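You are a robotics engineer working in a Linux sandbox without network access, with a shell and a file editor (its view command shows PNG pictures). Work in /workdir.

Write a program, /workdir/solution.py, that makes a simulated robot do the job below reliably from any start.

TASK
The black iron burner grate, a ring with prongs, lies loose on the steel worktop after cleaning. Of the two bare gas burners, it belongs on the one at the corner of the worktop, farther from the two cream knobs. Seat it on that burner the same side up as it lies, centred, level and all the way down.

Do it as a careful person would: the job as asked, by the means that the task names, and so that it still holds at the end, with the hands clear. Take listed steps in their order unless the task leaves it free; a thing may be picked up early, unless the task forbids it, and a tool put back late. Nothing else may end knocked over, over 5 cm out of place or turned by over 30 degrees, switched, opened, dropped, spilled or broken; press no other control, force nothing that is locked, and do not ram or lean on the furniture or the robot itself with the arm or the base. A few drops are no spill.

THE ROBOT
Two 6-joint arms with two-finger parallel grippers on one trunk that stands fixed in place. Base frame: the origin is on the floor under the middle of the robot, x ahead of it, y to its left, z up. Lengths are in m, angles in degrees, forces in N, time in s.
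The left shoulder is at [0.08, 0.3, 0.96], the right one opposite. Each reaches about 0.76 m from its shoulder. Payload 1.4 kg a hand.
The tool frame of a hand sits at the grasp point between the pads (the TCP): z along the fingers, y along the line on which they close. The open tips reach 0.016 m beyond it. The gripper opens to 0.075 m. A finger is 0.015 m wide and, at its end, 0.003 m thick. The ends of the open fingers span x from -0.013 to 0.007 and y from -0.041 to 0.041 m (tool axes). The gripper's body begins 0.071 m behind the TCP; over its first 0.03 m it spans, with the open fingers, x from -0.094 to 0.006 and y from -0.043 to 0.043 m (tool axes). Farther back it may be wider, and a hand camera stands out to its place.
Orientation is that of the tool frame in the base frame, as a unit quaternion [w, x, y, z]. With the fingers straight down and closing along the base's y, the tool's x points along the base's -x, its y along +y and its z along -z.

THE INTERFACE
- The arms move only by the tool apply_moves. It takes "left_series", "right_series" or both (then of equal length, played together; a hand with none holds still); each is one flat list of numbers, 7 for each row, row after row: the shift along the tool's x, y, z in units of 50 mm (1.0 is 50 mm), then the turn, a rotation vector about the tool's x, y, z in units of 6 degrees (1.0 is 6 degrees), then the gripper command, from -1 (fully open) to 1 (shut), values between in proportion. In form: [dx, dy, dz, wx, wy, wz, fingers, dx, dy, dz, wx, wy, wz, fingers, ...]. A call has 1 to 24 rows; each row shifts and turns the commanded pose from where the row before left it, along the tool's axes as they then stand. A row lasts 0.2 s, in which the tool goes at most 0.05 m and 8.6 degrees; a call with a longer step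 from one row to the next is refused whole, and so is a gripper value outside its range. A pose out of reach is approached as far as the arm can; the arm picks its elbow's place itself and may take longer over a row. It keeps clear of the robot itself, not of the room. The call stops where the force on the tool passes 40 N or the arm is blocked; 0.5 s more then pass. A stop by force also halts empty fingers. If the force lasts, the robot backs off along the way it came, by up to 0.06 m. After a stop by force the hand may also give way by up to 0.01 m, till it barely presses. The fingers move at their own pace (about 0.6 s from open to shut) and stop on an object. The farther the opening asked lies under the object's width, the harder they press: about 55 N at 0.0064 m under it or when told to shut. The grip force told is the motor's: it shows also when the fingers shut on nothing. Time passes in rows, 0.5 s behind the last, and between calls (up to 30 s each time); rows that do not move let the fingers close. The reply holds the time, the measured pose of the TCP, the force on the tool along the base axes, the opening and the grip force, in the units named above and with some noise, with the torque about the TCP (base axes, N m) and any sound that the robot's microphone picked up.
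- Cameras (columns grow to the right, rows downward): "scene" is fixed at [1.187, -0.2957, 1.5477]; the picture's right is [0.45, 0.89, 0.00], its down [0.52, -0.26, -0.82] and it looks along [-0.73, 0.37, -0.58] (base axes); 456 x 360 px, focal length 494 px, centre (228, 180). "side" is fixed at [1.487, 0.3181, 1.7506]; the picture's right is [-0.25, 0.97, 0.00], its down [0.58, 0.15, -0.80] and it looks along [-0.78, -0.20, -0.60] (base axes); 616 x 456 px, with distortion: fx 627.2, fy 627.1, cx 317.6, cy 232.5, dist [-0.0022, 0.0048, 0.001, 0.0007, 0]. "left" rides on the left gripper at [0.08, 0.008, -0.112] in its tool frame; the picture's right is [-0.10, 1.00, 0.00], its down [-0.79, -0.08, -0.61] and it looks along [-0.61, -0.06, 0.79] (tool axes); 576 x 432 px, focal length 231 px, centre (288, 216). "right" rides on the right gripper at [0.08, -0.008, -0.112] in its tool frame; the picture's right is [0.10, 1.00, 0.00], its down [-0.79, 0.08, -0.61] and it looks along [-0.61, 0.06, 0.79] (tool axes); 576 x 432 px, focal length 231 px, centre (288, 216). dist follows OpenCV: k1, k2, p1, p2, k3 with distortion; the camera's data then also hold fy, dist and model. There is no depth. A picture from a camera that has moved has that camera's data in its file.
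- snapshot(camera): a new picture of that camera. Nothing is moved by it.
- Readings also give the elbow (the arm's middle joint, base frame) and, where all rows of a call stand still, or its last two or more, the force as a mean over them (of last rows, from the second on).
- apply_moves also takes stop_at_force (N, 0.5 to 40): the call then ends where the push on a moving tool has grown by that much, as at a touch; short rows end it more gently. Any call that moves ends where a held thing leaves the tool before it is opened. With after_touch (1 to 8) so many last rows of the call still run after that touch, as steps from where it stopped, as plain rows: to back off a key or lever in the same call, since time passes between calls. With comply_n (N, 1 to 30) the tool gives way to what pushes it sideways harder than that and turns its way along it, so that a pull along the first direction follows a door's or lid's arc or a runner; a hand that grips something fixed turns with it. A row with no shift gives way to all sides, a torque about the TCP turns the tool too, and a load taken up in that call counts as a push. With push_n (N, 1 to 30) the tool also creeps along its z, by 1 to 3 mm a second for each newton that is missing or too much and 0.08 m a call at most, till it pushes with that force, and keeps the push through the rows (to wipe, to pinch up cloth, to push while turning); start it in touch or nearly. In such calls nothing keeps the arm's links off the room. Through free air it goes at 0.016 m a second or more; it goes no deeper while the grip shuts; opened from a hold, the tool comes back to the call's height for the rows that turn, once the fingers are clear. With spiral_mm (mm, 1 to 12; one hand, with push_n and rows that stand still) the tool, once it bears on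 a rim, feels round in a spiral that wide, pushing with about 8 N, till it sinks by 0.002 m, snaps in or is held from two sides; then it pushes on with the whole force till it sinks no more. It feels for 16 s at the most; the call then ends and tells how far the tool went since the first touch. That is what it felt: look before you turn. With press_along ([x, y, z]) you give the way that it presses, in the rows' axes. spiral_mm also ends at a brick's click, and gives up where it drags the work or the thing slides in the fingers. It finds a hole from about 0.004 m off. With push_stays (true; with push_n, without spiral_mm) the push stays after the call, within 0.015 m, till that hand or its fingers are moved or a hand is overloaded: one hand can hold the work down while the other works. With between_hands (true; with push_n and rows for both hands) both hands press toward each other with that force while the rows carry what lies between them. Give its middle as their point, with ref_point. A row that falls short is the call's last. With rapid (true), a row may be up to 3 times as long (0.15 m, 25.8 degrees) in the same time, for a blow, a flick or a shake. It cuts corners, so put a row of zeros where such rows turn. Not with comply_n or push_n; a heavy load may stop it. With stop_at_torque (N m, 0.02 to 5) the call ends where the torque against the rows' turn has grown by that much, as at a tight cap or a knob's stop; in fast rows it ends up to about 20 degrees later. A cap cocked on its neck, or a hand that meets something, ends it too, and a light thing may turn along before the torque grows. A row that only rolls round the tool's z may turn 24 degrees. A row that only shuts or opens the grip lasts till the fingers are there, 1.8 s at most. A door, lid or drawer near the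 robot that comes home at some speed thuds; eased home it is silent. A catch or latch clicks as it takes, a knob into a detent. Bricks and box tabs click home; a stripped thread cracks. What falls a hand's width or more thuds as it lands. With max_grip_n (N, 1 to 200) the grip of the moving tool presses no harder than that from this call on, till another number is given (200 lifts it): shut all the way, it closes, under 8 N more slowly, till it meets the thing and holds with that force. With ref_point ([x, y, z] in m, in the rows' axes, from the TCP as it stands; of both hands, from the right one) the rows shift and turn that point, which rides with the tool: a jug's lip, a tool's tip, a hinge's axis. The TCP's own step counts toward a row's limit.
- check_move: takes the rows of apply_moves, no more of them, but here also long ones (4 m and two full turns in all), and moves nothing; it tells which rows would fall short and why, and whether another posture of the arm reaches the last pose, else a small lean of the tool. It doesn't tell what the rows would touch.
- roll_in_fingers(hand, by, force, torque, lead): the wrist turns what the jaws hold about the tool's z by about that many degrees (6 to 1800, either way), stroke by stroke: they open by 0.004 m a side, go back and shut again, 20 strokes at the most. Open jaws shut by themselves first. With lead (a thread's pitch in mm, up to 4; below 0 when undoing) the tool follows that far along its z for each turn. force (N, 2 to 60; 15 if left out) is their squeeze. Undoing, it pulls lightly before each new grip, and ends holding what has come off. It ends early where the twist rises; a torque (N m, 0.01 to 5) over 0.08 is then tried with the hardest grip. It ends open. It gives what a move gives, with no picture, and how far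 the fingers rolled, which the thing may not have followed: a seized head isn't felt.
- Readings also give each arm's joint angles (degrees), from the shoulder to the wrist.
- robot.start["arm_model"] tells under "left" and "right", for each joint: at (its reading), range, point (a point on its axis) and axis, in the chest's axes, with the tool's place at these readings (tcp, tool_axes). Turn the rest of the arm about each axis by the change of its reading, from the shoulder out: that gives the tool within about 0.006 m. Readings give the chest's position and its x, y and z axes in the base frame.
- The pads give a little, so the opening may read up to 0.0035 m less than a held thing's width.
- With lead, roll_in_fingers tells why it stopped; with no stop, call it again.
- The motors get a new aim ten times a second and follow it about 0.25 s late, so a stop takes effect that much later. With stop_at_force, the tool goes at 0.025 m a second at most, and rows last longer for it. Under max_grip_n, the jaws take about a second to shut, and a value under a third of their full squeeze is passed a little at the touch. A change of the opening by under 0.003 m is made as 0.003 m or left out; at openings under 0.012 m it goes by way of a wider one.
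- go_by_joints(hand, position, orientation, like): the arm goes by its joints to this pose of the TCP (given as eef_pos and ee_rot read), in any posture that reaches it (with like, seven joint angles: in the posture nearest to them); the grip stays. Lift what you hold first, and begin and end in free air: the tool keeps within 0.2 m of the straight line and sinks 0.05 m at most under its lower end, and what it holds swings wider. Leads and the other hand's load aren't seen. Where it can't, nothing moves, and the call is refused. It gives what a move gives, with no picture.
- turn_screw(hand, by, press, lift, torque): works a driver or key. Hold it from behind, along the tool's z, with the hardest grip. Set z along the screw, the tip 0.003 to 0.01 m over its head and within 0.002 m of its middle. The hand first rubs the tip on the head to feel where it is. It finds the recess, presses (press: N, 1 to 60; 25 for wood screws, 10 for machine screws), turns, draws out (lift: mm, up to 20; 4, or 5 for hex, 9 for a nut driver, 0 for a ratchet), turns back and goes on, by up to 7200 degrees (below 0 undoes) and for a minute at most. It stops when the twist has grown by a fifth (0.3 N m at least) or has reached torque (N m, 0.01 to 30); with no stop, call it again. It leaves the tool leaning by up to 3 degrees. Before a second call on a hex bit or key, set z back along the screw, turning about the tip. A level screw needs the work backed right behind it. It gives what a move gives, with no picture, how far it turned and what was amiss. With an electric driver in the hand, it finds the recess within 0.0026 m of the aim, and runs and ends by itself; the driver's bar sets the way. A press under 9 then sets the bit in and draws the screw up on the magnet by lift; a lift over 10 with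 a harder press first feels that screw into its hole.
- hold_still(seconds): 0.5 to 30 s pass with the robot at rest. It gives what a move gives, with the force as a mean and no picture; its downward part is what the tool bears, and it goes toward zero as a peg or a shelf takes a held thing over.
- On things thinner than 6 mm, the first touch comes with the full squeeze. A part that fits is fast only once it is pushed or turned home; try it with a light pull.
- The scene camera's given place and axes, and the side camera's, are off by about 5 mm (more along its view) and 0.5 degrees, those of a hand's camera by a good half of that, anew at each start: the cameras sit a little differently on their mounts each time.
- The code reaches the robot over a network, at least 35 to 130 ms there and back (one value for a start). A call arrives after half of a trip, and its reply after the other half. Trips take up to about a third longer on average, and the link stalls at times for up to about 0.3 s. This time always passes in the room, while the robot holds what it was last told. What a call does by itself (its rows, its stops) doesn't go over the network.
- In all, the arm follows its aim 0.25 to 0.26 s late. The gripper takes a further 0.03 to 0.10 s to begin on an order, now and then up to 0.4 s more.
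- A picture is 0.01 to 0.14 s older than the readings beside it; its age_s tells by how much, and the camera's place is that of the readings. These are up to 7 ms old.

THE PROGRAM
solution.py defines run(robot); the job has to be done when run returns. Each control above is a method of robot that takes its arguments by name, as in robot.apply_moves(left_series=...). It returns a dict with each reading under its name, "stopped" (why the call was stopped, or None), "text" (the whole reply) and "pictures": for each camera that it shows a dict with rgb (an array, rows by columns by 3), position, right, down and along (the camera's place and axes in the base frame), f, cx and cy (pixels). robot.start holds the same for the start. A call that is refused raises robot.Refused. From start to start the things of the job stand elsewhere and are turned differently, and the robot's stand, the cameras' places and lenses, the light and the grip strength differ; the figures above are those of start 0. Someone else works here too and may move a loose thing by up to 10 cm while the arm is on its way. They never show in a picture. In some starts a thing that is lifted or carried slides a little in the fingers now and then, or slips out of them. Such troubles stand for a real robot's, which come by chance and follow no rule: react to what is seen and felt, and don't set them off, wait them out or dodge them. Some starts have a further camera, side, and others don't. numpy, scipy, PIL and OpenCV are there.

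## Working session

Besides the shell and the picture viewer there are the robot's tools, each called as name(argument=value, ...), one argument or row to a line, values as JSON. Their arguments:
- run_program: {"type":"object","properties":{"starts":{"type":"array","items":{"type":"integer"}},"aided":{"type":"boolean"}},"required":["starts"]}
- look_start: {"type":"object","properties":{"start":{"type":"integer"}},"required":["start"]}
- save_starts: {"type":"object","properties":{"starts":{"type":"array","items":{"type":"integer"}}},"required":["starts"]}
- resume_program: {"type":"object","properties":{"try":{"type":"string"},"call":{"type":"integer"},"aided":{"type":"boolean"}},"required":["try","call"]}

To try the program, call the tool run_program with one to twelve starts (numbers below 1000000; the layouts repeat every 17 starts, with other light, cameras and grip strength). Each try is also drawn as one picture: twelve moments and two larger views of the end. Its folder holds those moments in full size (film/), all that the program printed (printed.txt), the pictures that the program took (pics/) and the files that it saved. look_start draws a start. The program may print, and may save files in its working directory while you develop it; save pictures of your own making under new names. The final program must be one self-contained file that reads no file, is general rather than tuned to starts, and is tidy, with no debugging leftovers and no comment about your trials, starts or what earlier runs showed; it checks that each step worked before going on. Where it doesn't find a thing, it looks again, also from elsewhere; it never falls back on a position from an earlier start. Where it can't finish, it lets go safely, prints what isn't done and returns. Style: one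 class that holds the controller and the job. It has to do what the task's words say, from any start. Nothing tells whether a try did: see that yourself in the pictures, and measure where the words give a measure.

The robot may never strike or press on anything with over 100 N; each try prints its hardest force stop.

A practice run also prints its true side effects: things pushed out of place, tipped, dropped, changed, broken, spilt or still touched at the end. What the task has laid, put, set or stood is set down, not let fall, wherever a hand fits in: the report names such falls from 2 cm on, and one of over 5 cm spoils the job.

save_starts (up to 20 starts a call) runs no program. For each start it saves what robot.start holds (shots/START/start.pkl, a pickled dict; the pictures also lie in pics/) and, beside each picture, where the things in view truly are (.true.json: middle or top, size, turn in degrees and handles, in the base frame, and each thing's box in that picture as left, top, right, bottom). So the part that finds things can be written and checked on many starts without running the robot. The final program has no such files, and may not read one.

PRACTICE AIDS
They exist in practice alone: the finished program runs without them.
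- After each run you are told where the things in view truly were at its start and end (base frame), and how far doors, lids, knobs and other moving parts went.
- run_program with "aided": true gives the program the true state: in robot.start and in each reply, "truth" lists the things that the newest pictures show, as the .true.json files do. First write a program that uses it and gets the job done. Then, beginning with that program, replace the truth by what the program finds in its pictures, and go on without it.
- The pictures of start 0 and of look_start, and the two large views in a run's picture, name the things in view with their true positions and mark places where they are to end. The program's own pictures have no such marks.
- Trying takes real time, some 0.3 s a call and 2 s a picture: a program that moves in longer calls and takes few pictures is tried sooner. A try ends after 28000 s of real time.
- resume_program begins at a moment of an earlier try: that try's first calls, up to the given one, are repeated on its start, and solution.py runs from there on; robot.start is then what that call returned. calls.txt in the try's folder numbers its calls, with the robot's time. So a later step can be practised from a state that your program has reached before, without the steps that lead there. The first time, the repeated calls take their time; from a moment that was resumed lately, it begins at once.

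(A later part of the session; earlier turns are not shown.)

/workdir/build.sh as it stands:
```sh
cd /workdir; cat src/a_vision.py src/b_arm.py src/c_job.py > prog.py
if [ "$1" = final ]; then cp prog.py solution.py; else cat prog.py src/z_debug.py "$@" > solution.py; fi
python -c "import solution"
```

View /workdir/my/caps.png

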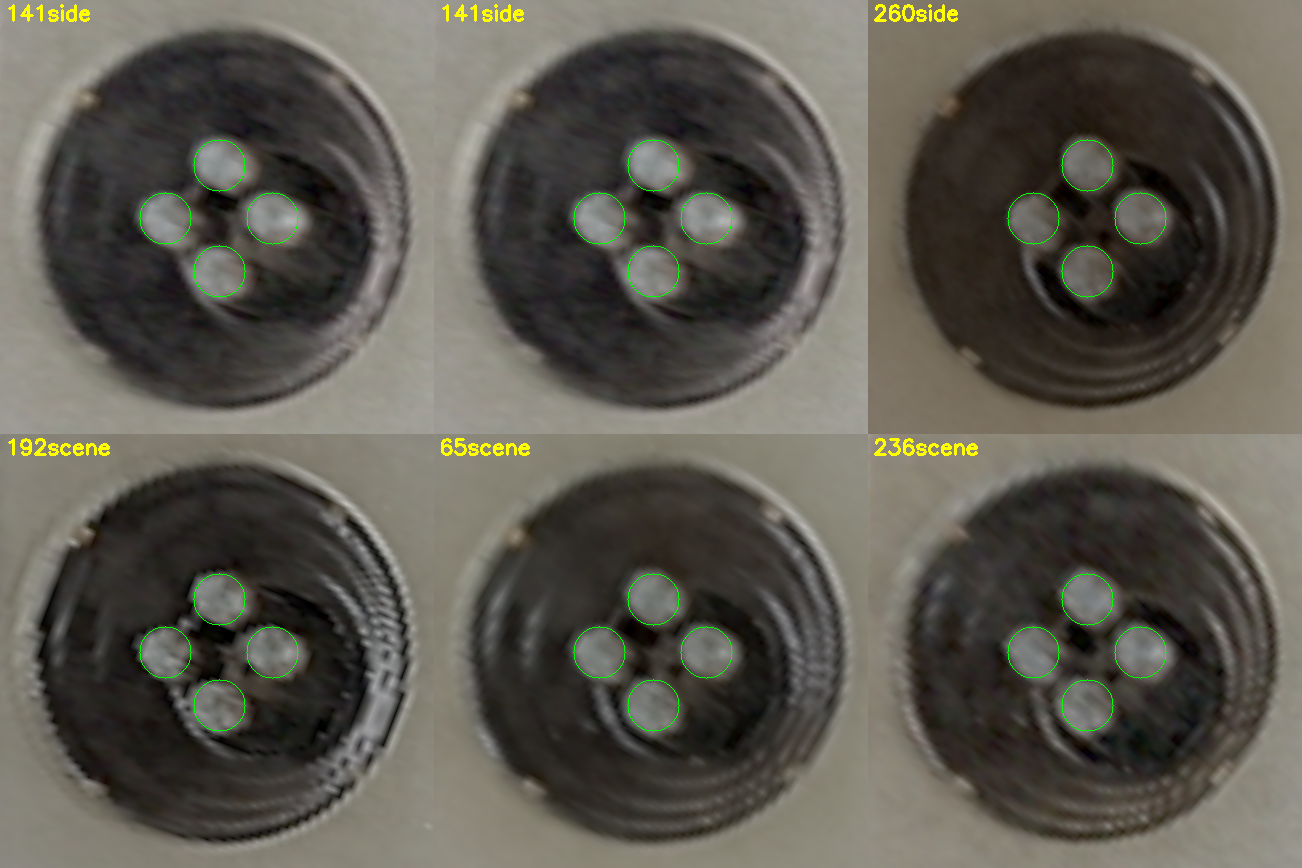

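```bash
cd /workdir && ls && bash build.sh final && wc solution.py && cat solution.py
```

```text
base.py
build.sh
dev.py
e1.py
e2.py
e3.py
ed.py
ends.py
fit0.py
kin2.py
mont.py
montage.py
my
pics
pr.sh
prog.py
runs
shots
solution.py
src
start0
t2.py
t3.py
t4.py
t5.py
t6.py
t7.py
t_39.py
t_abs.py
t_bias.py
t_bias2.py
t_bias3.py
t_cands.py
t_carry.py
t_close.py
t_close2.py
t_close3.py
t_fixed.py
t_fric.py
t_held.py
t_map.py
t_mask.py
t_mc.py
t_mc2.py
t_plan.py
t_read.py
t_rough.py
t_seq.py
t_slip.py
t_v.py
tr.sh
util.py
vis0.py
x1.py
x_far.py
x_hand.py
x_off.py
x_scene.py
x_slide.py
  968  5625 44790 solution.py
"""Seat the loose burner grate on the burner at the corner of the worktop.

The grate and the burner are found by fitting their outlines to the pictures.
A prong that is pinched by its sides pivots under the grate's weight, so the
grate is lifted by a short prong clamped end to end. Where one arm cannot reach
both ends of the way, the grate is set down in between for the other one. Where
it is too far off to be lifted, it is slid by its nearest prong.
Lengths are in m and angles in radians; poses are 4 x 4 matrices.
"""
from collections import Counter
from itertools import product
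from types import SimpleNamespace

import cv2
import numpy as np
from scipy.ndimage import map_coordinates
from scipy.optimize import minimize
from scipy.spatial.transform import Rotation

DEG = np.pi / 180
CIRCLE = np.arange(0, 360, 5) * DEG
QUARTERS = np.arange(4) * 90 * DEG

# The grate, from its middle at the level of its feet. The corners of a prong
# are (distance from the middle, height, radius of the rounded edge).
LONG_PRONG = np.array([
    [42.9, 19.9, 3.2], [96.0, 20.3, 3.3], [133.4, 20.1, 3.3], [138.1, 16.0, 3.3],
    [138.8, 5.0, 2.9], [135.8, 3.8, 3.2], [117.8, 9.9, 3.1], [94.0, 4.6, 3.5],
    [88.3, 7.2, 3.2], [69.0, 14.0, 2.5]]) / 1000
SHORT_PRONG = np.array([
    [66.5, 19.6, 3.0], [96.0, 20.0, 3.7], [115.0, 19.0, 4.0], [118.0, 11.3, 3.4],
    [93.2, 4.0, 2.9], [88.0, 7.3, 2.5]]) / 1000
RING = np.array([95.3, 4.9, 3.6]) / 1000

# The burner, from its middle at the level of the worktop.
BOWL_RIM = np.array([0.114, -0.004, 0.0])
CAPS = np.array([[31, -1.5, -2.4], [-1, 30.5, -2.4], [-33, -1.5, -2.4], [-1, -33.5, -2.4]]) / 1000
WORKTOP_EDGE = -0.165

# The outline of a finger as its hand's camera sees it, in tool axes, with y
# counted outward from the pad.
FINGER = np.array([
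    [-74.7, 0.0, -55.4], [-40.9, 1.3, -26.4], [-17.4, 0.0, 1.2], [-5.1, 0.0, 14.7],
    [3.5, 0.8, 17.2], [7.0, 1.6, 15.5], [6.6, 7.1, -12.7], [8.4, 21.4, -51.6]]) / 1000

# How far a fit may leave its first guess: shifts, then turns, in base axes.
FREE = np.array([0.02, 0.02, 0.02, 0.1, 0.1, 0.1])
STEADY = np.array([0.02, 0.02, 0.02, 0.01, 0.01, 0.01])
LEVEL = np.array([0.02, 0.02, 0.02, 1e-6, 1e-6, 0.1])
LYING = np.array([0.02, 0.02, 1e-6, 1e-6, 1e-6, 0.1])
UNTURNED = np.array([0.02, 0.02, 0.02, 1e-6, 1e-6, 1e-6])
WIDE_REACHES = 10, 8, 6, 4, 3, 2, 2

# The arms: the side of each, and the axis and stiffness (N m a radian) of each joint.
HANDS = {"left": 1, "right": -1}
JOINT_AXES = np.eye(3)[[2, 1, 1, 1, 0, 2]]
STIFFNESS = np.array([80, 80, 70, 11, 10, 10])
MOST_TRIM = np.repeat([0.025, 4 * DEG], 3)
ANY_ERROR = np.array([1, 1, 1, 0.05, 0.05, 0.05])
LEVEL_ERROR = np.array([1, 1, 0, 0, 0, 0.05])
LEAST_SPARE_REACH = 0.006
OPEN, SHUT = -1.0, 1.0

# Where the fingers clamp a short prong that lies along x, where they pinch the
# end of a short or a long one, and the openings that they then read.
GRIP_POINT, GRIP_WIDTHS = np.array([0.0925, 0.003, 0.0205]), (0.052, 0.061)
PINCH_POINTS, PINCH_WIDTHS = np.array([[0.115, 0.0, 0.021], [0.133, 0.0, 0.021]]), (0.003, 0.013)
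PINCH = "pinch"

WEIGHT = 7.3
LIFT = 0.018
TRAVEL_HEIGHT = 1.0
LOOKOUT_HEIGHT = 1.15
NEARLY_HOME = 0.06
TOLERANCE = 0.003
ROUNDS = 20
IDLE_ROUNDS = 3


# ---------------------------------------------------------------- geometry

def turn(x=0.0, y=0.0, z=0.0):
    """The pose that turns by this rotation vector."""
    result = np.eye(4)
    result[:3, :3] = Rotation.from_rotvec([x, y, z]).as_matrix()
    return result


def shift(x=0.0, y=0.0, z=0.0):
    result = np.eye(4)
    result[:3, 3] = x, y, z
    return result


def turn_about(point, vector):
    return shift(*point) @ turn(*vector) @ shift(*-point)


def transform(pose, points):
    return points @ pose[..., :3, :3].swapaxes(-1, -2) + pose[..., None, :3, 3]


def inverse(pose):
    return np.linalg.inv(pose)


def length(vectors):
    return np.linalg.norm(vectors, axis=-1)


def unit(vectors):
    return vectors / (length(vectors)[..., None] + 1e-12)


def rotation_vector(pose):
    return Rotation.from_matrix(pose[:3, :3]).as_rotvec()


def difference(pose, other):
    """The shift and the turn, in base axes, that lead from other to pose."""
    return np.r_[(pose - other)[:3, 3], rotation_vector(pose @ inverse(other))]


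def nudged(pose, step):
    """The pose after a shift and a turn about its own origin, in base axes."""
    return shift(*step[:3]) @ turn_about(pose[:3, 3], step[3:]) @ pose


def heading(pose):
    return np.arctan2(pose[1, 0], pose[0, 0])


def slant(pose):
    return np.arccos(min(pose[2, 2], 1.0))


def around(profile, angles):
    """Rows (radius, ...) as rows (x, y, ...) at these angles about the z axis."""
    profile = np.atleast_2d(profile)
    return np.vstack([np.c_[profile[:, :1] * [np.cos(a), np.sin(a)], profile[:, 1:]]
                      for a in np.atleast_1d(angles)])


# ---------------------------------------------------------------- outlines

def make_shape(plates, wires=()):
    """A dark body of plates and wires, each given as rows (x, y, z, edge radius)."""
    beads, tangents = [], []
    for plate in plates:
        sides = unit(np.roll(plate, -1, 0)[:, :3] - plate[:, :3])
        beads.append(plate)
        tangents.append(unit(sides + np.roll(sides, 1, 0)))
    for line in [np.vstack([plate, plate[:1]]) for plate in plates] + list(wires):
        for a, b in zip(line, line[1:]):
            count = max(1, round(length((b - a)[:3]) / 0.003))
            beads.append(a + np.outer((np.arange(count) + 0.5) / count, b - a))
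            tangents.append(np.tile(unit((b - a)[:3]), (count, 1)))
    beads = np.vstack(beads)
    return SimpleNamespace(points=beads[:, :3], radii=beads[:, 3], tangents=np.vstack(tangents),
                           plates=list(plates), wires=list(wires))


GRATE = make_shape(
    [around(LONG_PRONG if k % 2 else SHORT_PRONG, k * 45 * DEG) for k in range(8)],
    [around(RING, (k * 45 + np.linspace(7, 38, 21)) * DEG) for k in range(8)])
BOWL = make_shape([around(BOWL_RIM, np.arange(0, 360, 2) * DEG)])


def grate_with_bowl(grate, burner):
    """Both as one shape, in the grate's frame."""
    rim = BOWL.plates[0].copy()
    rim[:, :3] = transform(inverse(grate) @ burner, rim[:, :3])
    return make_shape(GRATE.plates + [rim], GRATE.wires)


def fingers(opening):
    plate = np.c_[FINGER + [0, opening / 2, 0], np.zeros(len(FINGER))]
    return make_shape([plate, plate * [1, -1, 1, 1]])


def make_view(picture):
    rgb = np.asarray(picture["rgb"], np.float32)
    axes = np.array([picture[name] for name in ("right", "down", "along")]).T
    return SimpleNamespace(
        rgb=rgb, grey=cv2.GaussianBlur(rgb.mean(2), (0, 0), 0.6),
        hidden=np.zeros(rgb.shape[:2], np.uint8),
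        pose=shift(*picture["position"]) @ turn(*rotation_vector(axes)),
        focal=np.array([picture["f"], picture.get("fy", picture["f"])]),
        centre=np.array([picture["cx"], picture["cy"]]) - 0.5, dist=picture.get("dist"))


def pixels(view, points):
    local = transform(inverse(view.pose), points)
    depth = np.maximum(local[..., 2], 0.005)
    x, y = local[..., 0] / depth, local[..., 1] / depth
    if view.dist is not None:
        k1, k2, p1, p2, k3 = view.dist
        r = np.minimum(x * x + y * y, 2.0)
        x, y = (x * k + 2 * p1 * x * y + p2 * (r + 2 * x * x),
                y * k + p1 * (r + 2 * y * y) + 2 * p2 * x * y)
    return np.clip(np.stack([x, y], -1) * view.focal + view.centre, -3e4, 3e4)


def sample(image, at):
    return map_coordinates(image, [at[..., 1], at[..., 0]], order=1, mode="nearest")


def masked(mask, at, zoom=1):
    """Which of these pixels lie in the mask or outside the picture."""
    at = (at + 0.5) * zoom - 0.5
    return map_coordinates(mask, [at[..., 1], at[..., 0]], order=0, cval=1) > 0


def silhouette(view, shape, pose, zoom=1):
    def fixed_point(points):
        at = (pixels(view, transform(pose, points)) + 0.5) * zoom - 0.5
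        return np.round(at * 8).astype(np.int32)

    mask = np.zeros(np.multiply(view.grey.shape, zoom), np.uint8)
    for plate in shape.plates:
        cv2.fillPoly(mask, [fixed_point(plate[:, :3])], 1, shift=3)
    depths = transform(inverse(view.pose) @ pose, shape.points)[:, 2]
    for at, radius, depth in zip(fixed_point(shape.points).tolist(), shape.radii, depths):
        if depth > 0.015 and radius > 0:
            cv2.circle(mask, at, int(radius / depth * view.focal[0] * zoom * 8), 1, -1, shift=3)
    return mask


def contour(view, shape, pose, dark):
    """Points on the shape's outline that stand free of the shape dark: their
    places, their pixels and the outward normals in the picture."""
    beads = np.tile(transform(pose, shape.points), (2, 1))
    tangents = np.vstack([shape.tangents, -shape.tangents]) @ pose[:3, :3].T
    rays = beads - view.pose[:3, 3]
    outward = np.cross(tangents, unit(rays))
    points = beads + unit(outward) * np.tile(shape.radii, 2)[:, None]
    at = pixels(view, points)
    normals = unit(pixels(view, points + 1e-4 * tangents) - at)[:, ::-1] * [1, -1]
    body = silhouette(view, dark, pose, 3)
    seen = ((length(outward) > 0.25) & (rays @ view.pose[:3, 2] > 0.03) & ~masked(view.hidden, at)
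            & ~masked(body, at + normals, 3) & ~masked(body, at + 2.5 * normals, 3))
    return points[seen], at[seen], normals[seen]


def edge_offsets(view, at, normals, reach):
    """How far along each normal the picture steps from dark to light, and where it does."""
    steps = np.arange(-reach - 1, reach + 1.01, 0.5)
    profile = sample(view.grey, at[:, None] + normals[:, None] * steps[:, None])
    steps = steps[2:-2]
    slope = profile[:, 3:-1] - profile[:, 1:-3]
    contrast = (profile[:, 4:] - profile[:, :-4]) / (profile[:, 4:] + 8)
    before, middle, after = slope[:, :-2], slope[:, 1:-1], slope[:, 2:]
    peak = (middle > before) & (middle >= after) & (contrast[:, 1:-1] > 0.17)
    merit = peak * middle * np.exp(-0.5 * (steps[1:-1] / reach) ** 2)
    exact = steps[1:-1] + 0.25 * peak * (before - after) / np.minimum(before - 2 * middle + after, -1e-6)
    best = np.arange(len(at)), merit.argmax(1)
    return exact[best], merit[best] > 0


def fit(view, shape, guess, freedom, reaches, dark=None):
    """Pull a shape's outline onto the picture's edges, within ever shorter reaches (pixels).

    Gives the pose, the count and share of outline points that then lie on an
    edge, and the doubt that these leave about its x and y."""
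    pose = guess
    for reach in reaches:
        points, at, normals = contour(view, shape, pose, dark or shape)
        if len(at) < 20:
            return SimpleNamespace(pose=guess, count=0, share=0.0, doubt=1.0)
        pull = np.stack([((pixels(view, points + 1e-5 * axis) - at) * normals).sum(1) / 1e-5
                         for axis in np.eye(3)], 1)
        noise = np.hypot(1.0, 0.0007 * length(pull))
        jacobian = np.c_[pull, np.cross(points - pose[:3, 3], pull)] / noise[:, None]
        offsets, found = edge_offsets(view, at, normals * noise[:, None], reach)
        prior = np.diag((reach / freedom) ** 2)
        step = np.zeros(6)
        for _ in range(5):
            weighted = jacobian.T * found / (1 + ((offsets - jacobian @ step) * 3 / reach) ** 2)
            information = weighted @ jacobian + prior
            step = np.linalg.solve(information, weighted @ offsets + prior @ difference(guess, pose))
        pose = nudged(pose, step)
    good = found & (np.abs(offsets - jacobian @ step) < 0.9)
    level = inverse(information[np.ix_([0, 1, 5], [0, 1, 5])])
    return SimpleNamespace(pose=pose, count=good.sum(), share=good.mean(),
                           doubt=np.sqrt(np.trace(level[:2, :2])))


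def convincing(found):
    """The less of an outline is in view, the more of it has to lie on edges."""
    return found.doubt < 0.0009 and found.share > 0.5 + 2 / np.sqrt(found.count + 1)


def likely_poses(view, shape, guess, pivot, count=5):
    """Poses near the guess at which the shape covers dark pixels and has light ones round it."""
    points, at, normals = contour(view, shape, guess, shape)
    if len(at) < 20:
        return []
    keep = np.linspace(0, len(at) - 1, 200).astype(int)
    across = normals[keep] @ view.pose[:3, :2].T
    probes = transform(inverse(guess), np.vstack([points[keep] - 0.003 * across,
                                                  points[keep] + 0.007 * across]))
    random, spread = np.random.default_rng(0), np.repeat([0.012, 3 * DEG], 3)
    steps = random.normal(size=(count, 600, 6)) * spread
    for blur, scatter in (3, 0.4), (2.5, 0.25), (2, 0.15), (1.5, 0.08), (1, 0.0):
        moves = np.tile(np.eye(4), steps.shape[:2] + (1, 1))
        turns = Rotation.from_rotvec(steps.reshape(-1, 6)[:, 3:])
        moves[..., :3, :3] = turns.as_matrix().reshape(count, -1, 3, 3)
        moves[..., :3, 3] = steps[..., :3] + pivot
        poses = moves @ shift(*-pivot) @ guess
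        at = pixels(view, transform(poses, probes))
        light = np.log(cv2.GaussianBlur(view.grey, (0, 0), blur) + 8)
        inside, outside = np.split(sample(light, at), 2, -1)
        unseen = np.logical_or(*np.split(masked(view.hidden, at), 2, -1))
        order = np.argsort(-(np.clip(outside - inside, -0.5, 0.5) * ~unseen).sum(-1))
        best = np.take_along_axis(steps, order[:, :8, None], 1)
        steps = np.repeat(best, 25, 1) + random.normal(size=(count, 200, 6)) * spread * scatter
    return list(poses[np.arange(count), order[:, 0]])


# ---------------------------------------------------------------- searching

CELL = 0.003
AREA = np.stack(np.meshgrid(np.arange(0.2, 1.2, CELL), np.arange(-0.7, 0.7, CELL), [0.0],
                            indexing="ij"), -1)[:, :, 0]


def from_above(view, height):
    """The log brightness of the level area at this height, and which of it is in view."""
    at = pixels(view, AREA + [0, 0, height])
    return np.log(sample(view.grey, at) + 8), ~masked(view.hidden, at)


def stencil_sums(values, seen, offsets):
    """For each cell, the sum of the seen values at these offsets from it, and their count."""
    cells = np.round(offsets / CELL).astype(int)
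    half = np.abs(cells).max()
    kernel = np.zeros((2 * half + 1, 2 * half + 1), np.float32)
    np.add.at(kernel, tuple((cells + half).T), 1)
    return np.array([cv2.filter2D(np.float32(layer), -1, kernel, borderType=cv2.BORDER_CONSTANT)
                     for layer in (values * seen, seen)])
< truncated lines 403-711 >
...te, shift(*way) @ grate])

    def cost(choice):
        hand, hold = choice
        askew = unit(way) @ (grate @ hold)[:2, 1]
        return strain(arms[hand], ends @ hold).sum() + 3 * askew ** 2

    holds = [turn(z=k * 45 * DEG) @ shift(*PINCH_POINTS[k % 2]) @ leaning(np.pi, 45 * DEG)
             for k in range(8)]
    hand, hold = best = min(((hand, hold) for hand in arms for hold in holds), key=cost)
    if np.isinf(cost(best)):
        return None
    start, end = ends @ hold
    return SimpleNamespace(kind=PINCH, hand=hand, hold=hold, start=start, end=end, seats=seats)


# ---------------------------------------------------------------- the job

class GrateSeater:
    """Moves the arms and does the job. A step that didn't work raises RuntimeError."""

    def __init__(self, robot):
        self.robot = robot
        self.readings = robot.start
        self.cameras = [name for name in robot.start["pictures"] if name not in HANDS]
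        self.burners = {}
        self.misses = Counter()
        self.corrections = []
        self.placed = False
        self.hand_at_work = None
        self.hands_out = list(HANDS)
        self.arms = {hand: arm_geometry(robot.start["arm_model"][hand], robot.start["chest position"])
                     for hand in HANDS}
        for hand, arm in self.arms.items():
            arm.grip, arm.burden, arm.shortfall = OPEN, np.zeros(3), 0.0
            arm.mount, arm.mount_count = np.eye(4), 0
            self.restart_from_readings(hand)

    # Moving

    def tool(self, hand):
        w, x, y, z = self.readings[f"{hand}_ee_rot"]
        rotation = Rotation.from_quat([x, y, z, w]).as_rotvec()
        return shift(*self.readings[f"{hand}_eef_pos"]) @ turn(*rotation)

    def opening(self, hand):
        return self.readings[f"{hand}_grip_width"]

    def restart_from_readings(self, hand):
        arm = self.arms[hand]
        arm.goal = arm.command = self.tool(hand)
        arm.load, arm.trim = 0.0, np.zeros(6)

    def rows_to(self, hand, goal, load, trim, stride):
        """Rows that lead the soft joints by as much as the borne share of the grate makes them sag."""
        arm, rows = self.arms[hand], []
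        for share, pose in swinging_path(arm, arm.goal, goal, stride, 6 * abs(load - arm.load)):
            angles = joints_for(arm, nudged(pose, arm.trim + share * (trim - arm.trim)))[0]
            sag = load_torques(arm, angles, transform(pose, arm.burden)[0]) / STIFFNESS
            command = joint_frames(arm, angles + sag * (arm.load + share * (load - arm.load)))[-1]
            rows += rows_between(arm.command, command, arm.grip)
            arm.command = command
        arm.goal, arm.load, arm.trim = goal, load, trim
        return rows

    def play(self, rows):
        count = max(map(len, rows.values()))
        for hand in rows:
            rows[hand] += [np.r_[np.zeros(6), self.arms[hand].grip]] * (count - len(rows[hand]))
        for first in range(0, count, 24):
            series = {f"{hand}_series": np.ravel(rows[hand][first:first + 24]).tolist() for hand in rows}
            try:
                self.readings = self.robot.apply_moves(**series)
                if self.readings["stopped"] or "out of reach" in self.readings["text"]:
                    raise RuntimeError(self.readings["stopped"] or "a pose was out of reach")
            except (RuntimeError, self.robot.Refused):
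                for hand in rows:
                    self.restart_from_readings(hand)
                raise

    def move(self, goals, load=0.0, trim=np.zeros(6), stride=0.045):
        self.play({hand: self.rows_to(hand, goal, load, trim, stride) for hand, goal in goals.items()})

    def move_exactly(self, hand, goal, within, load=0.0, stride=0.015, weights=ANY_ERROR):
        """Move, then trim the command until the readings agree with the goal. A trim holds only nearby."""
        arm = self.arms[hand]
        trim = arm.trim * (length((goal - arm.goal)[:3, 3]) < 0.05)
        for _ in range(8):
            self.move({hand: goal}, load, trim, stride)
            error = difference(goal, self.tool(hand))
            if length(error * weights) < within:
                return
            trim = np.clip(trim + error * (weights > 0), -MOST_TRIM, MOST_TRIM)
        if length(error * weights) > 0.03:
            raise RuntimeError(f"the {hand} hand was held back")

    def set_grip(self, hand, grip):
        self.arms[hand].grip = grip
        self.play({hand: [np.r_[np.zeros(6), grip]] * 3})

    def ease_down(self, hand):
        """Give in to the held grate until the worktop bears it and the hand sinks no further."""
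        for _ in range(6):
            before = self.tool(hand)
            self.move({hand: shift(z=-0.008) @ before})
            if (before - self.tool(hand))[2, 3] < 0.002:
                return

    def clear_hands(self):
        """Let go of the grate where it lies, draw back and swing the hands out of the cameras' way."""
        hand = self.hand_at_work
        if hand:
            if self.arms[hand].grip == SHUT and self.opening(hand) > 0.002:
                self.ease_down(hand)
            self.set_grip(hand, OPEN)
            self.move({hand: shift(z=0.01) @ self.tool(hand) @ shift(z=-0.06)}, stride=0.025)
            self.hand_at_work = None
        if self.hands_out:
            self.move({hand: shift(z=max(0, TRAVEL_HEIGHT - self.tool(hand)[2, 3])) @ self.arms[hand].goal
                       for hand in self.hands_out})
            self.move({hand: resting(self.arms[hand], HANDS[hand] * 75 * DEG, TRAVEL_HEIGHT + 0.02)
                       for hand in self.hands_out})
            self.hands_out = []

    # Looking

    def view(self, camera):
        """A new picture with the robot masked. A hand's own fingers tell how its camera sits."""
        view = make_view(self.robot.snapshot(camera=camera)["pictures"][camera])
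        if camera not in HANDS:
            for hand, arm in self.arms.items():
                view.hidden |= silhouette(view, arm_shape(arm, self.tool(hand)), np.eye(4))
            return view
        arm, tool, shape = self.arms[camera], self.tool(camera), fingers(self.opening(camera))
        view.hidden[int(view.centre[1] + 0.3 * view.focal[1]):] = 1
        seen = fit(view, shape, tool, 0.3 * UNTURNED, WIDE_REACHES)
        if seen.share > 0.6 and seen.count > arm.mount_count:
            arm.mount, arm.mount_count = inverse(seen.pose) @ tool, seen.count
        view.pose = tool @ arm.mount @ inverse(tool) @ view.pose
        view.hidden |= cv2.dilate(silhouette(view, shape, tool), np.ones((11, 11), np.uint8))
        return view

    def look_from_afar(self, freedom):
        """The poses of the grate and of its burner by the fixed cameras, or None.

        Each camera measures from the burner as it first saw it, so that its own error drops out."""
        found = []
        for camera in self.cameras:
            view, burner = self.view(camera), self.burners.get(camera)
            if burner is None:
                grate, burner = find_both(view)
                self.burners[camera] = burner
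            else:
                grate = find_grate(view, burner, freedom)
            if grate and burner is not None:
                found.append((grate.count, grate.pose, burner))
        if not found:
            return None
        counts, grates, burners = map(np.array, zip(*found))
        offsets, best = (grates - burners)[:, :2, 3], counts.argmax()
        weights = counts * (length(offsets - offsets[best]) < 0.008 + 0.02 * length(offsets[best]))
        for poses in grates, burners:
            poses[best, :3, 3] = np.average(poses[:, :3, 3], 0, weights)
        return grates[best], burners[best]

    def look_by_hand(self, hand, swing):
        self.hands_out = [hand]
        self.move({hand: resting(self.arms[hand], -HANDS[hand] * swing, LOOKOUT_HEIGHT)})
        grate, burner = find_both_aslant(self.view(hand))
        self.clear_hands()
        return None if burner is None else (grate.pose, burner)

    def survey(self):
        """The poses of the grate and of its burner, from wherever they can be seen."""
        found = self.look_from_afar(LYING) or self.look_from_afar(FREE)
        for swing in 25 * DEG, 40 * DEG:
            for hand in HANDS:
                found = found or self.look_by_hand(hand, swing)
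        if not found:
            raise RuntimeError("the grate or its burner isn't to be seen")
        return found

    def sight(self, hand, guess, dark, rough=False):
        """The grate's pose near a guess, as this hand's camera and readings have it."""
        view = self.view(hand)
        if rough:
            others = likely_poses(view, dark, guess, self.tool(hand)[:3, 3])
        else:
            others = [shift(*way * axis) @ guess for axis in np.eye(3) for way in (-0.004, 0.004)]
        best = max((fit(view, GRATE, pose, FREE if rough else STEADY, WIDE_REACHES, dark)
                    for pose in [guess] + others), key=lambda grate: grate.count)
        jump = difference(best.pose, guess)
        if best.share < 0.6 or length(jump[:3]) > 0.06 or length(jump[3:]) > 20 * DEG:
            raise RuntimeError("the grate isn't where it was seen")
        return best.pose

    # Handling

    def take(self, leg, grate, burner):
        """Bring the fingers round the prong by sight and shut them."""
        hand, arm, dark = leg.hand, self.arms[leg.hand], grate_with_bowl(grate, burner)
        self.hands_out = [hand]
        self.move({hand: shift(z=0.05) @ leg.start @ shift(z=-0.06)})
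        grate = self.sight(hand, grate, dark, rough=True)
        planned, spare = joints_for(arm, np.array([leg.start, grate @ leg.hold]))[1]
        arm.shortfall = max(planned - spare, 0.0)
        if spare < LEAST_SPARE_REACH:
            raise RuntimeError("the prong is farther off than it seemed")
        self.hand_at_work = hand
        self.move_exactly(hand, grate @ leg.hold @ shift(z=-0.04), 0.005, stride=0.025)
        grate = self.sight(hand, grate, dark)
        for _ in range(4):
            self.move_exactly(hand, grate @ leg.hold, 0.0025)
            grate = self.sight(hand, grate, dark)
            miss = (inverse(self.tool(hand)) @ grate @ leg.hold)[:3, 3]
            if length(miss * [1, 0.5, 1]) < 0.003:
                self.set_grip(hand, SHUT)
                self.check_hold(leg)
                return
        raise RuntimeError("the fingers didn't get round the prong")

    def check_hold(self, leg):
        least, most = PINCH_WIDTHS if leg.kind == PINCH else GRIP_WIDTHS
        if not least < self.opening(leg.hand) < most:
            raise RuntimeError("the fingers don't hold the prong")

    def carry(self, leg, end):
        """Lift the held grate just clear of the worktop and carry it over this pose."""
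        self.arms[leg.hand].burden = inverse(leg.hold)[:3, 3]
        for pose in self.tool(leg.hand), end:
            self.move_exactly(leg.hand, shift(z=LIFT) @ pose, 0.005, load=1.0, stride=0.025)
            self.check_hold(leg)

    def place(self, leg, pose):
        """Slide a pinched grate to this pose, or hover a clamped one over it and lower it.

        Gives how far the hand drifted in lowering."""
        if leg.kind == PINCH:
            self.move_exactly(leg.hand, pose, 0.0015, stride=0.01, weights=LEVEL_ERROR)
            drift = np.zeros(2)
        else:
            self.move_exactly(leg.hand, shift(z=0.003) @ pose, 0.0015,
                              load=1.0, stride=0.005, weights=LEVEL_ERROR)
            hovering = self.tool(leg.hand)
            self.move({leg.hand: shift(z=-0.006) @ pose})
            drift = (self.tool(leg.hand) - hovering)[:2, 3]
        self.check_hold(leg)
        return drift

    def aim(self, burner):
        """Where to aim, given what the small corrections so far have each left to be corrected."""
        return shift(*0.8 * sum(self.corrections[1:], np.zeros(2))) @ burner

    def centre(self, leg, end, drift):
        """Shift the held grate to the burner's middle, as far as the arm reaches.

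        Where the cameras don't see past the arm, the readings tell what is missing."""
        middle = end @ inverse(leg.hold)
        for _ in range(4):
            tool, found = self.tool(leg.hand), self.look_from_afar(LYING)
            held = tool @ inverse(leg.hold)
            way = (self.aim(found[1]) - found[0] if found else middle - held)[:2, 3]
            middle, pose = shift(*way) @ held, shift(*way - drift) @ tool
            in_reach = joints_for(self.arms[leg.hand], pose)[1] > LEAST_SPARE_REACH
            if not (in_reach and 0.75 * TOLERANCE < length(way) < 0.04):
                return
            drift = self.place(leg, pose)

    def next_leg(self, grate, burner):
        way = (burner - grate)[:2, 3]
        if self.placed:
            self.corrections = self.corrections + [way] if length(way) < 4 * TOLERANCE else []
        aim, self.placed = self.aim(burner), False
        leg = plan_carry(self.arms, grate, aim, self.misses) or plan_slide(self.arms, grate, aim)
        if leg is None:
            # A grate that was moved under the hand also shows as a shortfall: measure anew.
            for arm in self.arms.values():
                arm.shortfall = 0.0
            raise RuntimeError("the grate or its burner is out of reach")
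        return leg

    def advance(self, leg, grate, burner):
        """Take the grate one leg of its way."""
        self.misses[leg.kind] += 1
        self.take(leg, grate, burner)
        self.misses[leg.kind] = 0
        end = end_as_read(self.arms[leg.hand], leg, self.tool(leg.hand))
        if leg.kind != PINCH:
            self.carry(leg, end)
        drift = self.place(leg, end)
        if leg.seats:
            self.centre(leg, end, drift)
        self.placed = True

    def work(self):
        """Look with the hands clear, and go on until the grate is seen to lie centred and level."""
        state, idle_rounds = "the grate wasn't found", 0
        for rounds_left in range(ROUNDS, -1, -1):
            idle_rounds += 1
            try:
                self.clear_hands()
                grate, burner = self.survey()
                offset = off_centre(grate, burner)
                state = f"the grate was last seen {1000 * offset:.0f} mm from the corner burner's middle"
                if offset < TOLERANCE and slant(grate) < 4 * DEG:
                    print(f"Done: {state}.")
                    return
                if rounds_left:
                    leg, idle_rounds = self.next_leg(grate, burner), 0
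                    self.advance(leg, grate, burner)
            except (RuntimeError, self.robot.Refused) as trouble:
                print(f"A step failed: {trouble}.")
            if idle_rounds == IDLE_ROUNDS:
                break
        print(f"Not done, the grate isn't seated: {state}.")


def run(robot):
    GrateSeater(robot).work()
```

```bash
cd /workdir && sed -n 325,665p solution.py
```

```text
                            indexing="ij"), -1)[:, :, 0]


def from_above(view, height):
    """The log brightness of the level area at this height, and which of it is in view."""
    at = pixels(view, AREA + [0, 0, height])
    return np.log(sample(view.grey, at) + 8), ~masked(view.hidden, at)


def stencil_sums(values, seen, offsets):
    """For each cell, the sum of the seen values at these offsets from it, and their count."""
    cells = np.round(offsets / CELL).astype(int)
    half = np.abs(cells).max()
    kernel = np.zeros((2 * half + 1, 2 * half + 1), np.float32)
    np.add.at(kernel, tuple((cells + half).T), 1)
    return np.array([cv2.filter2D(np.float32(layer), -1, kernel, borderType=cv2.BORDER_CONSTANT)
                     for layer in (values * seen, seen)])


def peaks(scores, count, apart):
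    """The best places in a stack of score maps, as (layer, x, y)."""
    for _ in range(count):
        layer, row, column = np.unravel_index(scores.argmax(), scores.shape)
        yield layer, AREA[row, column, 0], AREA[row, column, 1]
        scores = np.where(length(AREA - AREA[row, column]) < apart, -np.inf, scores)


def find_bowls(view, freedom):
    """The poses of the black, round drip bowls; their size tells their rough height."""
    heights = np.arange(0.76, 1.03, 0.025)
    scores = []
    for height in heights:
        light, seen = from_above(view, height)
        inside, inside_count = stencil_sums(light, seen, around([[0.07], [0.09], [0.105]], CIRCLE))
        outside, outside_count = stencil_sums(light, seen, around([[0.124], [0.134]], CIRCLE))
        contrast = outside / (outside_count + 0.01) - inside / (inside_count + 0.01)
        in_view = (inside_count > 1.2 * len(CIRCLE)) & (outside_count > 0.8 * len(CIRCLE))
        scores.append(contrast * in_view)
    bowls = []
    for layer, x, y in peaks(np.array(scores), 5, 0.1):
        bowl = fit(view, BOWL, shift(x, y, heights[layer]), freedom, (8, 6, 6, 4, 3, 2, 2))
        if (bowl.share > 0.6 and bowl.count > 110
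                and all(length((bowl.pose - other)[:2, 3]) > 0.15 for other in bowls)):
            bowls.append(bowl.pose)
    return bowls


def floor_beyond(view, bowl, other):
    """The share of a strip past a bowl, away from the other one, that is seen not to be steel."""
    away = (bowl - other)[:2, 3]
    frame = shift(*bowl[:3, 3]) @ turn(z=np.arctan2(away[1], away[0]))

    def colours(points):
        at = pixels(view, transform(frame, points))
        at = at[~masked(view.hidden, at)]
        return np.log(np.stack([sample(view.rgb[..., k], at) for k in range(3)], -1) + 8)

    steel = np.median(colours(around([0.133, 0], CIRCLE)), 0)
    strip = np.mgrid[0.2:0.7:0.02, -0.1:0.1:0.02, 0:1].reshape(3, -1).T
    return (np.ptp(colours(strip) - steel, axis=1) > 0.4).sum() / len(strip)


def find_corner_bowl(view, freedom):
    """The bowl past which the worktop ends; where that is out of view, the one next to the robot."""
    bowls = find_bowls(view, freedom)[:2]

    def merit(bowl):
        floor = sum(floor_beyond(view, bowl, other) for other in bowls if other is not bowl)
        return floor - 0.5 * length(bowl[:2, 3])

    bowl = max(bowls, key=merit, default=None)
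    return None if bowl is None or length(bowl[:2, 3]) > 0.82 else bowl


def find_burner(view, bowl, height):
    """The exact pose of a bowl's burner, from its four pale caps, at this height of the worktop."""
    def discs(*radii):
        return (CAPS[:, None] + around([[r, 0] for r in radii], CIRCLE[::3])).reshape(-1, 3)

    def pose_at(step):
        return nudged(guess, np.array([step[0] / 1000, step[1] / 1000, 0, 0, 0, step[2] * DEG]))

    def dullness(step):
        gaps, caps = (np.sqrt(sample(view.grey, pixels(view, transform(pose_at(step), points)))).mean()
                      for points in probes)
        return gaps - caps

    ray = (bowl - view.pose)[:3, 3]
    guess = shift(*bowl[:3, 3] + ray * (height - bowl[2, 3]) / ray[2])
    probes = discs(0.019, 0.021), discs(0.004, 0.008, 0.012)
    start = min(np.mgrid[-4:5:4, -4:5:4, -45:45:15].reshape(3, -1).T, key=dullness)
    simplex = start + np.vstack([np.zeros(3), 2 * np.eye(3)])
    best = minimize(dullness, start, method="Nelder-Mead", options={"initial_simplex": simplex})
    return pose_at(best.x) if best.fun < -1 and length(best.x[:2]) < 8 else None


def find_grate(view, bowl, freedom):
    """The fit of the grate, wherever it lies on the worktop or over this bowl."""
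    layers = []
    for height in bowl[2, 3] + np.array([RING[1], 0.016]):
        light, seen = from_above(view, height)
        disc = cv2.getStructuringElement(cv2.MORPH_ELLIPSE, (17, 17))
        thin_and_dark = np.clip(cv2.morphologyEx(light, cv2.MORPH_BLACKHAT, disc) * 2 - 0.3, 0, 1)
        over_bowl = masked(silhouette(view, BOWL, bowl), pixels(view, AREA + [0, 0, height]))
        layers.append((thin_and_dark, seen & ~over_bowl))
    ring = stencil_sums(*layers[0], around(RING[:1], CIRCLE))
    turns = np.arange(0, 90, 3) * DEG
    scores = []
    for angle in turns:
        prongs = np.vstack([around(np.arange(0.08, 0.119, 0.005)[:, None], angle + QUARTERS),
                            around(np.arange(0.065, 0.139, 0.004)[:, None], angle + QUARTERS + 45 * DEG)])
        gaps = around([[0.06], [0.075], [0.12], [0.135]], angle + (np.arange(8) + 0.5) * 45 * DEG)
        iron, iron_count = ring + stencil_sums(*layers[1], prongs)
        stray, stray_count = stencil_sums(*layers[1], gaps)
        scores.append(iron / (iron_count + 12) - stray / (stray_count + 1))
    scores = np.array(scores)
    on_bowl = np.where(length(AREA[..., :2] - bowl[:2, 3]) < 0.025, scores, -np.inf)
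    fits = []
    for layer, x, y in {*peaks(scores, 4, 0.02), *peaks(on_bowl, 3, 0.008)}:
        guess = shift(x, y, bowl[2, 3]) @ turn(z=turns[layer])
        for reaches in (4, 3, 2), (3, 2, 2):
            grate = fit(view, GRATE, guess, freedom, reaches, grate_with_bowl(guess, bowl))
            guess = grate.pose
        fits.append(grate)
    return max(filter(convincing, fits), key=lambda grate: grate.count, default=None)


def find_both(view):
    """The fit of the grate and the pose of its burner in a fixed camera's view."""
    bowl = find_corner_bowl(view, UNTURNED)
    grate = None if bowl is None else find_grate(view, bowl, LEVEL)
    return grate, grate and find_burner(view, bowl, grate.pose[2, 3])


def find_both_aslant(view):
    """The same in a hand's view, which is first turned until what it shows lies level."""
    def level(pose):
        correction = turn_about(view.pose[:3, 3], np.cross(pose[:3, 2], [0, 0, 1]))
        view.pose = correction @ view.pose
        return correction @ pose

    bowl = find_corner_bowl(view, FREE)
    grate = None if bowl is None else find_grate(view, level(bowl), FREE)
    if grate is None:
        return None, None
    level(grate.pose)
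    return find_both(view)


# ---------------------------------------------------------------- arms

def arm_geometry(model, chest):
    """The lengths of an arm, from the joint axes in the robot's own model of it."""
    points, axes = np.array(model["point"]), np.array(model["axis"])
    wrist = points[5] + axes[5] * (axes[5] @ (points[6] - points[5]))
    return SimpleNamespace(
        foot=np.r_[points[0, :2], points[1, 2]] + chest, offset=length((points[1] - points[0])[:2]),
        links=length(np.diff([points[1], points[3], points[4], wrist], axis=0)),
        wrist=np.array(model["tool_axes"]) @ (wrist - model["tcp"]))


def joints_for(arm, tool):
    """The angles (swing, shoulder, elbow, wrist pitch, wrist yaw, roll) for one
    tool pose or a stack of them, and the reach that the arm has left there."""
    upper, fore, last = arm.links
    x, y, z = np.moveaxis(tool[..., :3, :3] @ arm.wrist + tool[..., :3, 3] - arm.foot, -1, 0)
    swing = np.arctan2(y, x)
    cos, sin = np.cos(swing)[..., None], np.sin(swing)[..., None]
    ahead = cos * tool[..., 0, :3] + sin * tool[..., 1, :3]
    aside = cos * tool[..., 1, :3] - sin * tool[..., 0, :3]
    pitch = np.arctan2(ahead[..., 2], tool[..., 2, 2]) % (2 * np.pi)
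    out, up = np.hypot(x, y) - arm.offset - last * np.sin(pitch), z - last * np.cos(pitch)
    span = np.hypot(out, up)
    elbow = np.arccos(np.clip((span ** 2 - upper ** 2 - fore ** 2) / (2 * upper * fore), -1, 0.965))
    shoulder = np.arctan2(out, up) - np.arctan2(fore * np.sin(elbow), upper + fore * np.cos(elbow))
    angles = [swing, shoulder, elbow, pitch - shoulder - elbow,
              -np.arcsin(aside[..., 2]), np.arctan2(aside[..., 0], aside[..., 1])]
    return np.stack(angles, -1), upper + fore - span


def joint_frames(arm, angles):
    """The poses of the six joints and, last, that of the tool."""
    steps = [arm.foot, (arm.offset, 0, 0), *((0, 0, link) for link in arm.links), (0, 0, 0)]
    frames = [np.eye(4)]
    for step, axis, angle in zip(steps, JOINT_AXES, angles):
        frames.append(frames[-1] @ shift(*step) @ turn(*axis * angle))
    return frames[1:] + [frames[-1] @ shift(*-arm.wrist)]


def load_torques(arm, angles, centre):
    """The joint torques that bear the grate's weight, acting at this point."""
    return np.array([frame[:3, :3] @ axis @ np.cross(centre - frame[:3, 3], [0, 0, WEIGHT])
                     for frame, axis in zip(joint_frames(arm, angles), JOINT_AXES)])


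def arm_shape(arm, tool):
    """Strings of balls, a little fuller than the arm, its gripper and its camera."""
    def balls(frame, *rows):
        rows = np.array(rows)
        return np.c_[transform(frame, rows[:, :3]), rows[:, 3]]

    frames = joint_frames(arm, joints_for(arm, tool)[0])
    links = [balls(frame, [0, 0, 0, 0.048]) for frame in frames[1:5]]
    gripper = balls(tool, [-0.044, 0, -0.095, 0.055], [-0.02, 0, -0.035, 0.048], [0, 0, -0.01, 0.036])
    corners = (0, 0.04), (0, -0.04), (-0.09, -0.04), (-0.09, 0.04)
    rail = balls(tool, *([x, y, -0.085, 0.025] for x, y in corners))
    return make_shape([rail], [np.vstack(links + [gripper]),
                               balls(frames[4], [0, 0, 0, 0.04], [-0.065, 0, 0, 0.042]),
                               balls(tool, [0, 0, -0.15, 0.018], [0.088, 0, -0.115, 0.028])])


def leaning(azimuth, tilt):
    """The tool with its fingers tilted from straight down toward this azimuth."""
    return turn(z=azimuth) @ turn(y=np.pi - tilt)


def resting(arm, swing, height):
    """The tool drawn in toward its arm's foot, at this swing of the arm."""
    return shift(*arm.foot[:2], height) @ turn(z=swing) @ shift(0.3) @ leaning(0, 35 * DEG)


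def end_as_read(arm, leg, start):
    """What the readings will be at the end of a leg, if the joints read as wrongly as at its start."""
    read, planned_start, planned_end = joints_for(arm, np.array([start, leg.start, leg.end]))[0]
    end = joint_frames(arm, planned_end + read - planned_start)[-1]
    end[:3, 3] = (leg.end + start - leg.start)[:3, 3]
    return end


def swinging_path(arm, start, end, stride, least):
    """Tool poses from start to end that go round the arm's foot and ease in and
    out, each with the share of the way that it has come."""
    swing = joints_for(arm, end)[0][0] - joints_for(arm, start)[0][0]
    rest = difference(turn_about(arm.foot, [0, 0, -swing]) @ end, start)
    whole = difference(end, start)
    count = int(max(1.6 * length(whole[:3]) / stride, 0.5 * length(whole[3:]) / stride, least)) + 1
    shares = (1 - np.cos(np.linspace(0, np.pi, count + 1)[1:])) / 2
    return [(share, turn_about(arm.foot, [0, 0, swing * share]) @ nudged(start, rest * share))
            for share in shares]


def rows_between(start, end, grip):
    """The rows of apply_moves that lead from one commanded pose to another."""
    whole = difference(end, start)
    count = int(max(length(whole[:3]) / 0.049, length(whole[3:]) / (8.4 * DEG))) + 1
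    poses = [nudged(start, whole * k / count) for k in range(count + 1)]
    steps = [inverse(a) @ b for a, b in zip(poses, poses[1:])]
    return [np.r_[step[:3, 3] / 0.05, rotation_vector(step) / (6 * DEG), grip] for step in steps]


# ---------------------------------------------------------------- planning

def strain(arm, tools):
    """How awkward it is to work at these tool poses; infinite where the arm can't."""
    angles, spare = joints_for(arm, shift(z=LIFT) @ tools)
    spare = spare - arm.shortfall
    pitch, yaw, roll = np.moveaxis(np.abs(angles[..., 3:]) / DEG, -1, 0)
    cost = (np.maximum(0.033 - spare, 0) / 0.018) ** 4 + (yaw / 45) ** 4 + (roll / 70) ** 4
    possible = (spare > 1.1 * LEAST_SPARE_REACH) & (pitch < 80) & (yaw < 70) & (roll < 100)
    return np.where(possible, cost, np.inf)


def off_centre(grate, burner):
    return length((grate - burner)[:2, 3])


def room_to_edge(grate, burner):
    """How far the grate may come toward the robot before it overhangs the worktop."""
    return transform(inverse(burner) @ grate, GRATE.points)[:, 0].min() - WORKTOP_EDGE


def last_stops(grate, burner):
    """Where carrying may end, with penalties: on the burner or, failing that, just short of it."""
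    lying = (heading(grate) - heading(burner) + 45 * DEG) % (90 * DEG) - 45 * DEG
    skews = [(np.clip(lying, -20 * DEG, 20 * DEG), 0.0)]
    skews += [(skew * DEG, 0.3 + (skew / 20) ** 2) for skew in range(-15, 16, 5)]
    shorts = [0.0] if off_centre(grate, burner) < NEARLY_HOME else [0.0, 0.01, 0.02, 0.03, 0.045]
    return [(burner @ shift(-short) @ turn(z=skew), penalty + 2000 * short)
            for short in shorts for skew, penalty in skews]


def halts(grate, burner):
    """Where the grate may wait for the other arm, with penalties: best clear of bowl and edge."""
    side = np.sign((inverse(burner) @ grate)[1, 3])
    for nearer, aside, angle in product((0.03, 0.045, 0.06, 0.07), np.arange(0.06, 0.31, 0.015),
                                        CIRCLE[:18:2]):
        place = burner @ shift(-nearer, side * aside) @ turn(z=angle)
        overhang = max(-room_to_edge(place, burner), 0)
        if overhang < 0.025 and off_centre(grate, place) > 0.012:
            yield place, 50 * max(0.15 - aside, 0) + 500 * overhang


def plan_carry(arms, grate, burner, misses):
    """The first leg of the easiest way to carry the grate to the burner, or None.

    A kind of hold counts as harder for each time that it has missed."""
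    seats = last_stops(grate, burner)
    places, penalties = map(np.array, zip((grate, np.inf), *seats, *halts(grate, burner)))
    kinds = [(hand, way, tilt) for hand in arms for way in (-1, 1) for tilt in (30, 35, 40, 44, 48)]
    grips = [shift(*GRIP_POINT * [1, -way, 1]) @ leaning(way * 90 * DEG, tilt * DEG)
             for _, way, tilt in kinds]
    holds = np.array([[turn(z=prong) @ grip for prong in QUARTERS] for grip in grips])
    by_prong = np.array([strain(arms[hand], places[:, None] @ hold) + ((tilt - 30) / 18) ** 3
                         for (hand, _, tilt), hold in zip(kinds, holds)])
    costs = by_prong.min(2) + [[2.5 + 0.3 * misses[kind] ** 3] for kind in kinds]
    to_go = np.where(np.arange(len(places)) <= len(seats), penalties, np.inf)
    for _ in range(2):
        onward = (costs + (costs + to_go).min(1, keepdims=True)).min(0)
        to_go = np.minimum(to_go, penalties + onward)
    totals = costs[:, :1] + costs + to_go
    if np.isinf(totals.min()):
        return None
    kind, place = np.unravel_index(totals.argmin(), totals.shape)
    first, last = holds[kind, by_prong[kind, [0, place]].argmin(1)]
    return SimpleNamespace(kind=kinds[kind], hand=kinds[kind][0], hold=first, start=grate @ first,
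                           end=places[place] @ last, seats=place <= len(seats))


def plan_slide(arms, grate, burner):
    """A leg that slides the grate by the end of a prong, or None: to the burner's
    middle if that is near, else toward the robot as far as the worktop has room."""
    seats, room = off_centre(grate, burner) < NEARLY_HOME, room_to_edge(grate, burner)
    if not seats and room < 0.025:
        return None
    way = (burner - grate)[:2, 3] if seats else (0.01 - room) * burner[:2, 0]
    ends = np.array([grate, shift(*way) @ grate])

    def cost(choice):
        hand, hold = choice
        askew = unit(way) @ (grate @ hold)[:2, 1]
        return strain(arms[hand], ends @ hold).sum() + 3 * askew ** 2

    holds = [turn(z=k * 45 * DEG) @ shift(*PINCH_POINTS[k % 2]) @ leaning(np.pi, 45 * DEG)
             for k in range(8)]
    hand, hold = best = min(((hand, hold) for hand in arms for hold in holds), key=cost)
    if np.isinf(cost(best)):
        return None
    start, end = ends @ hold
    return SimpleNamespace(kind=PINCH, hand=hand, hold=hold, start=start, end=end, seats=seats)
```

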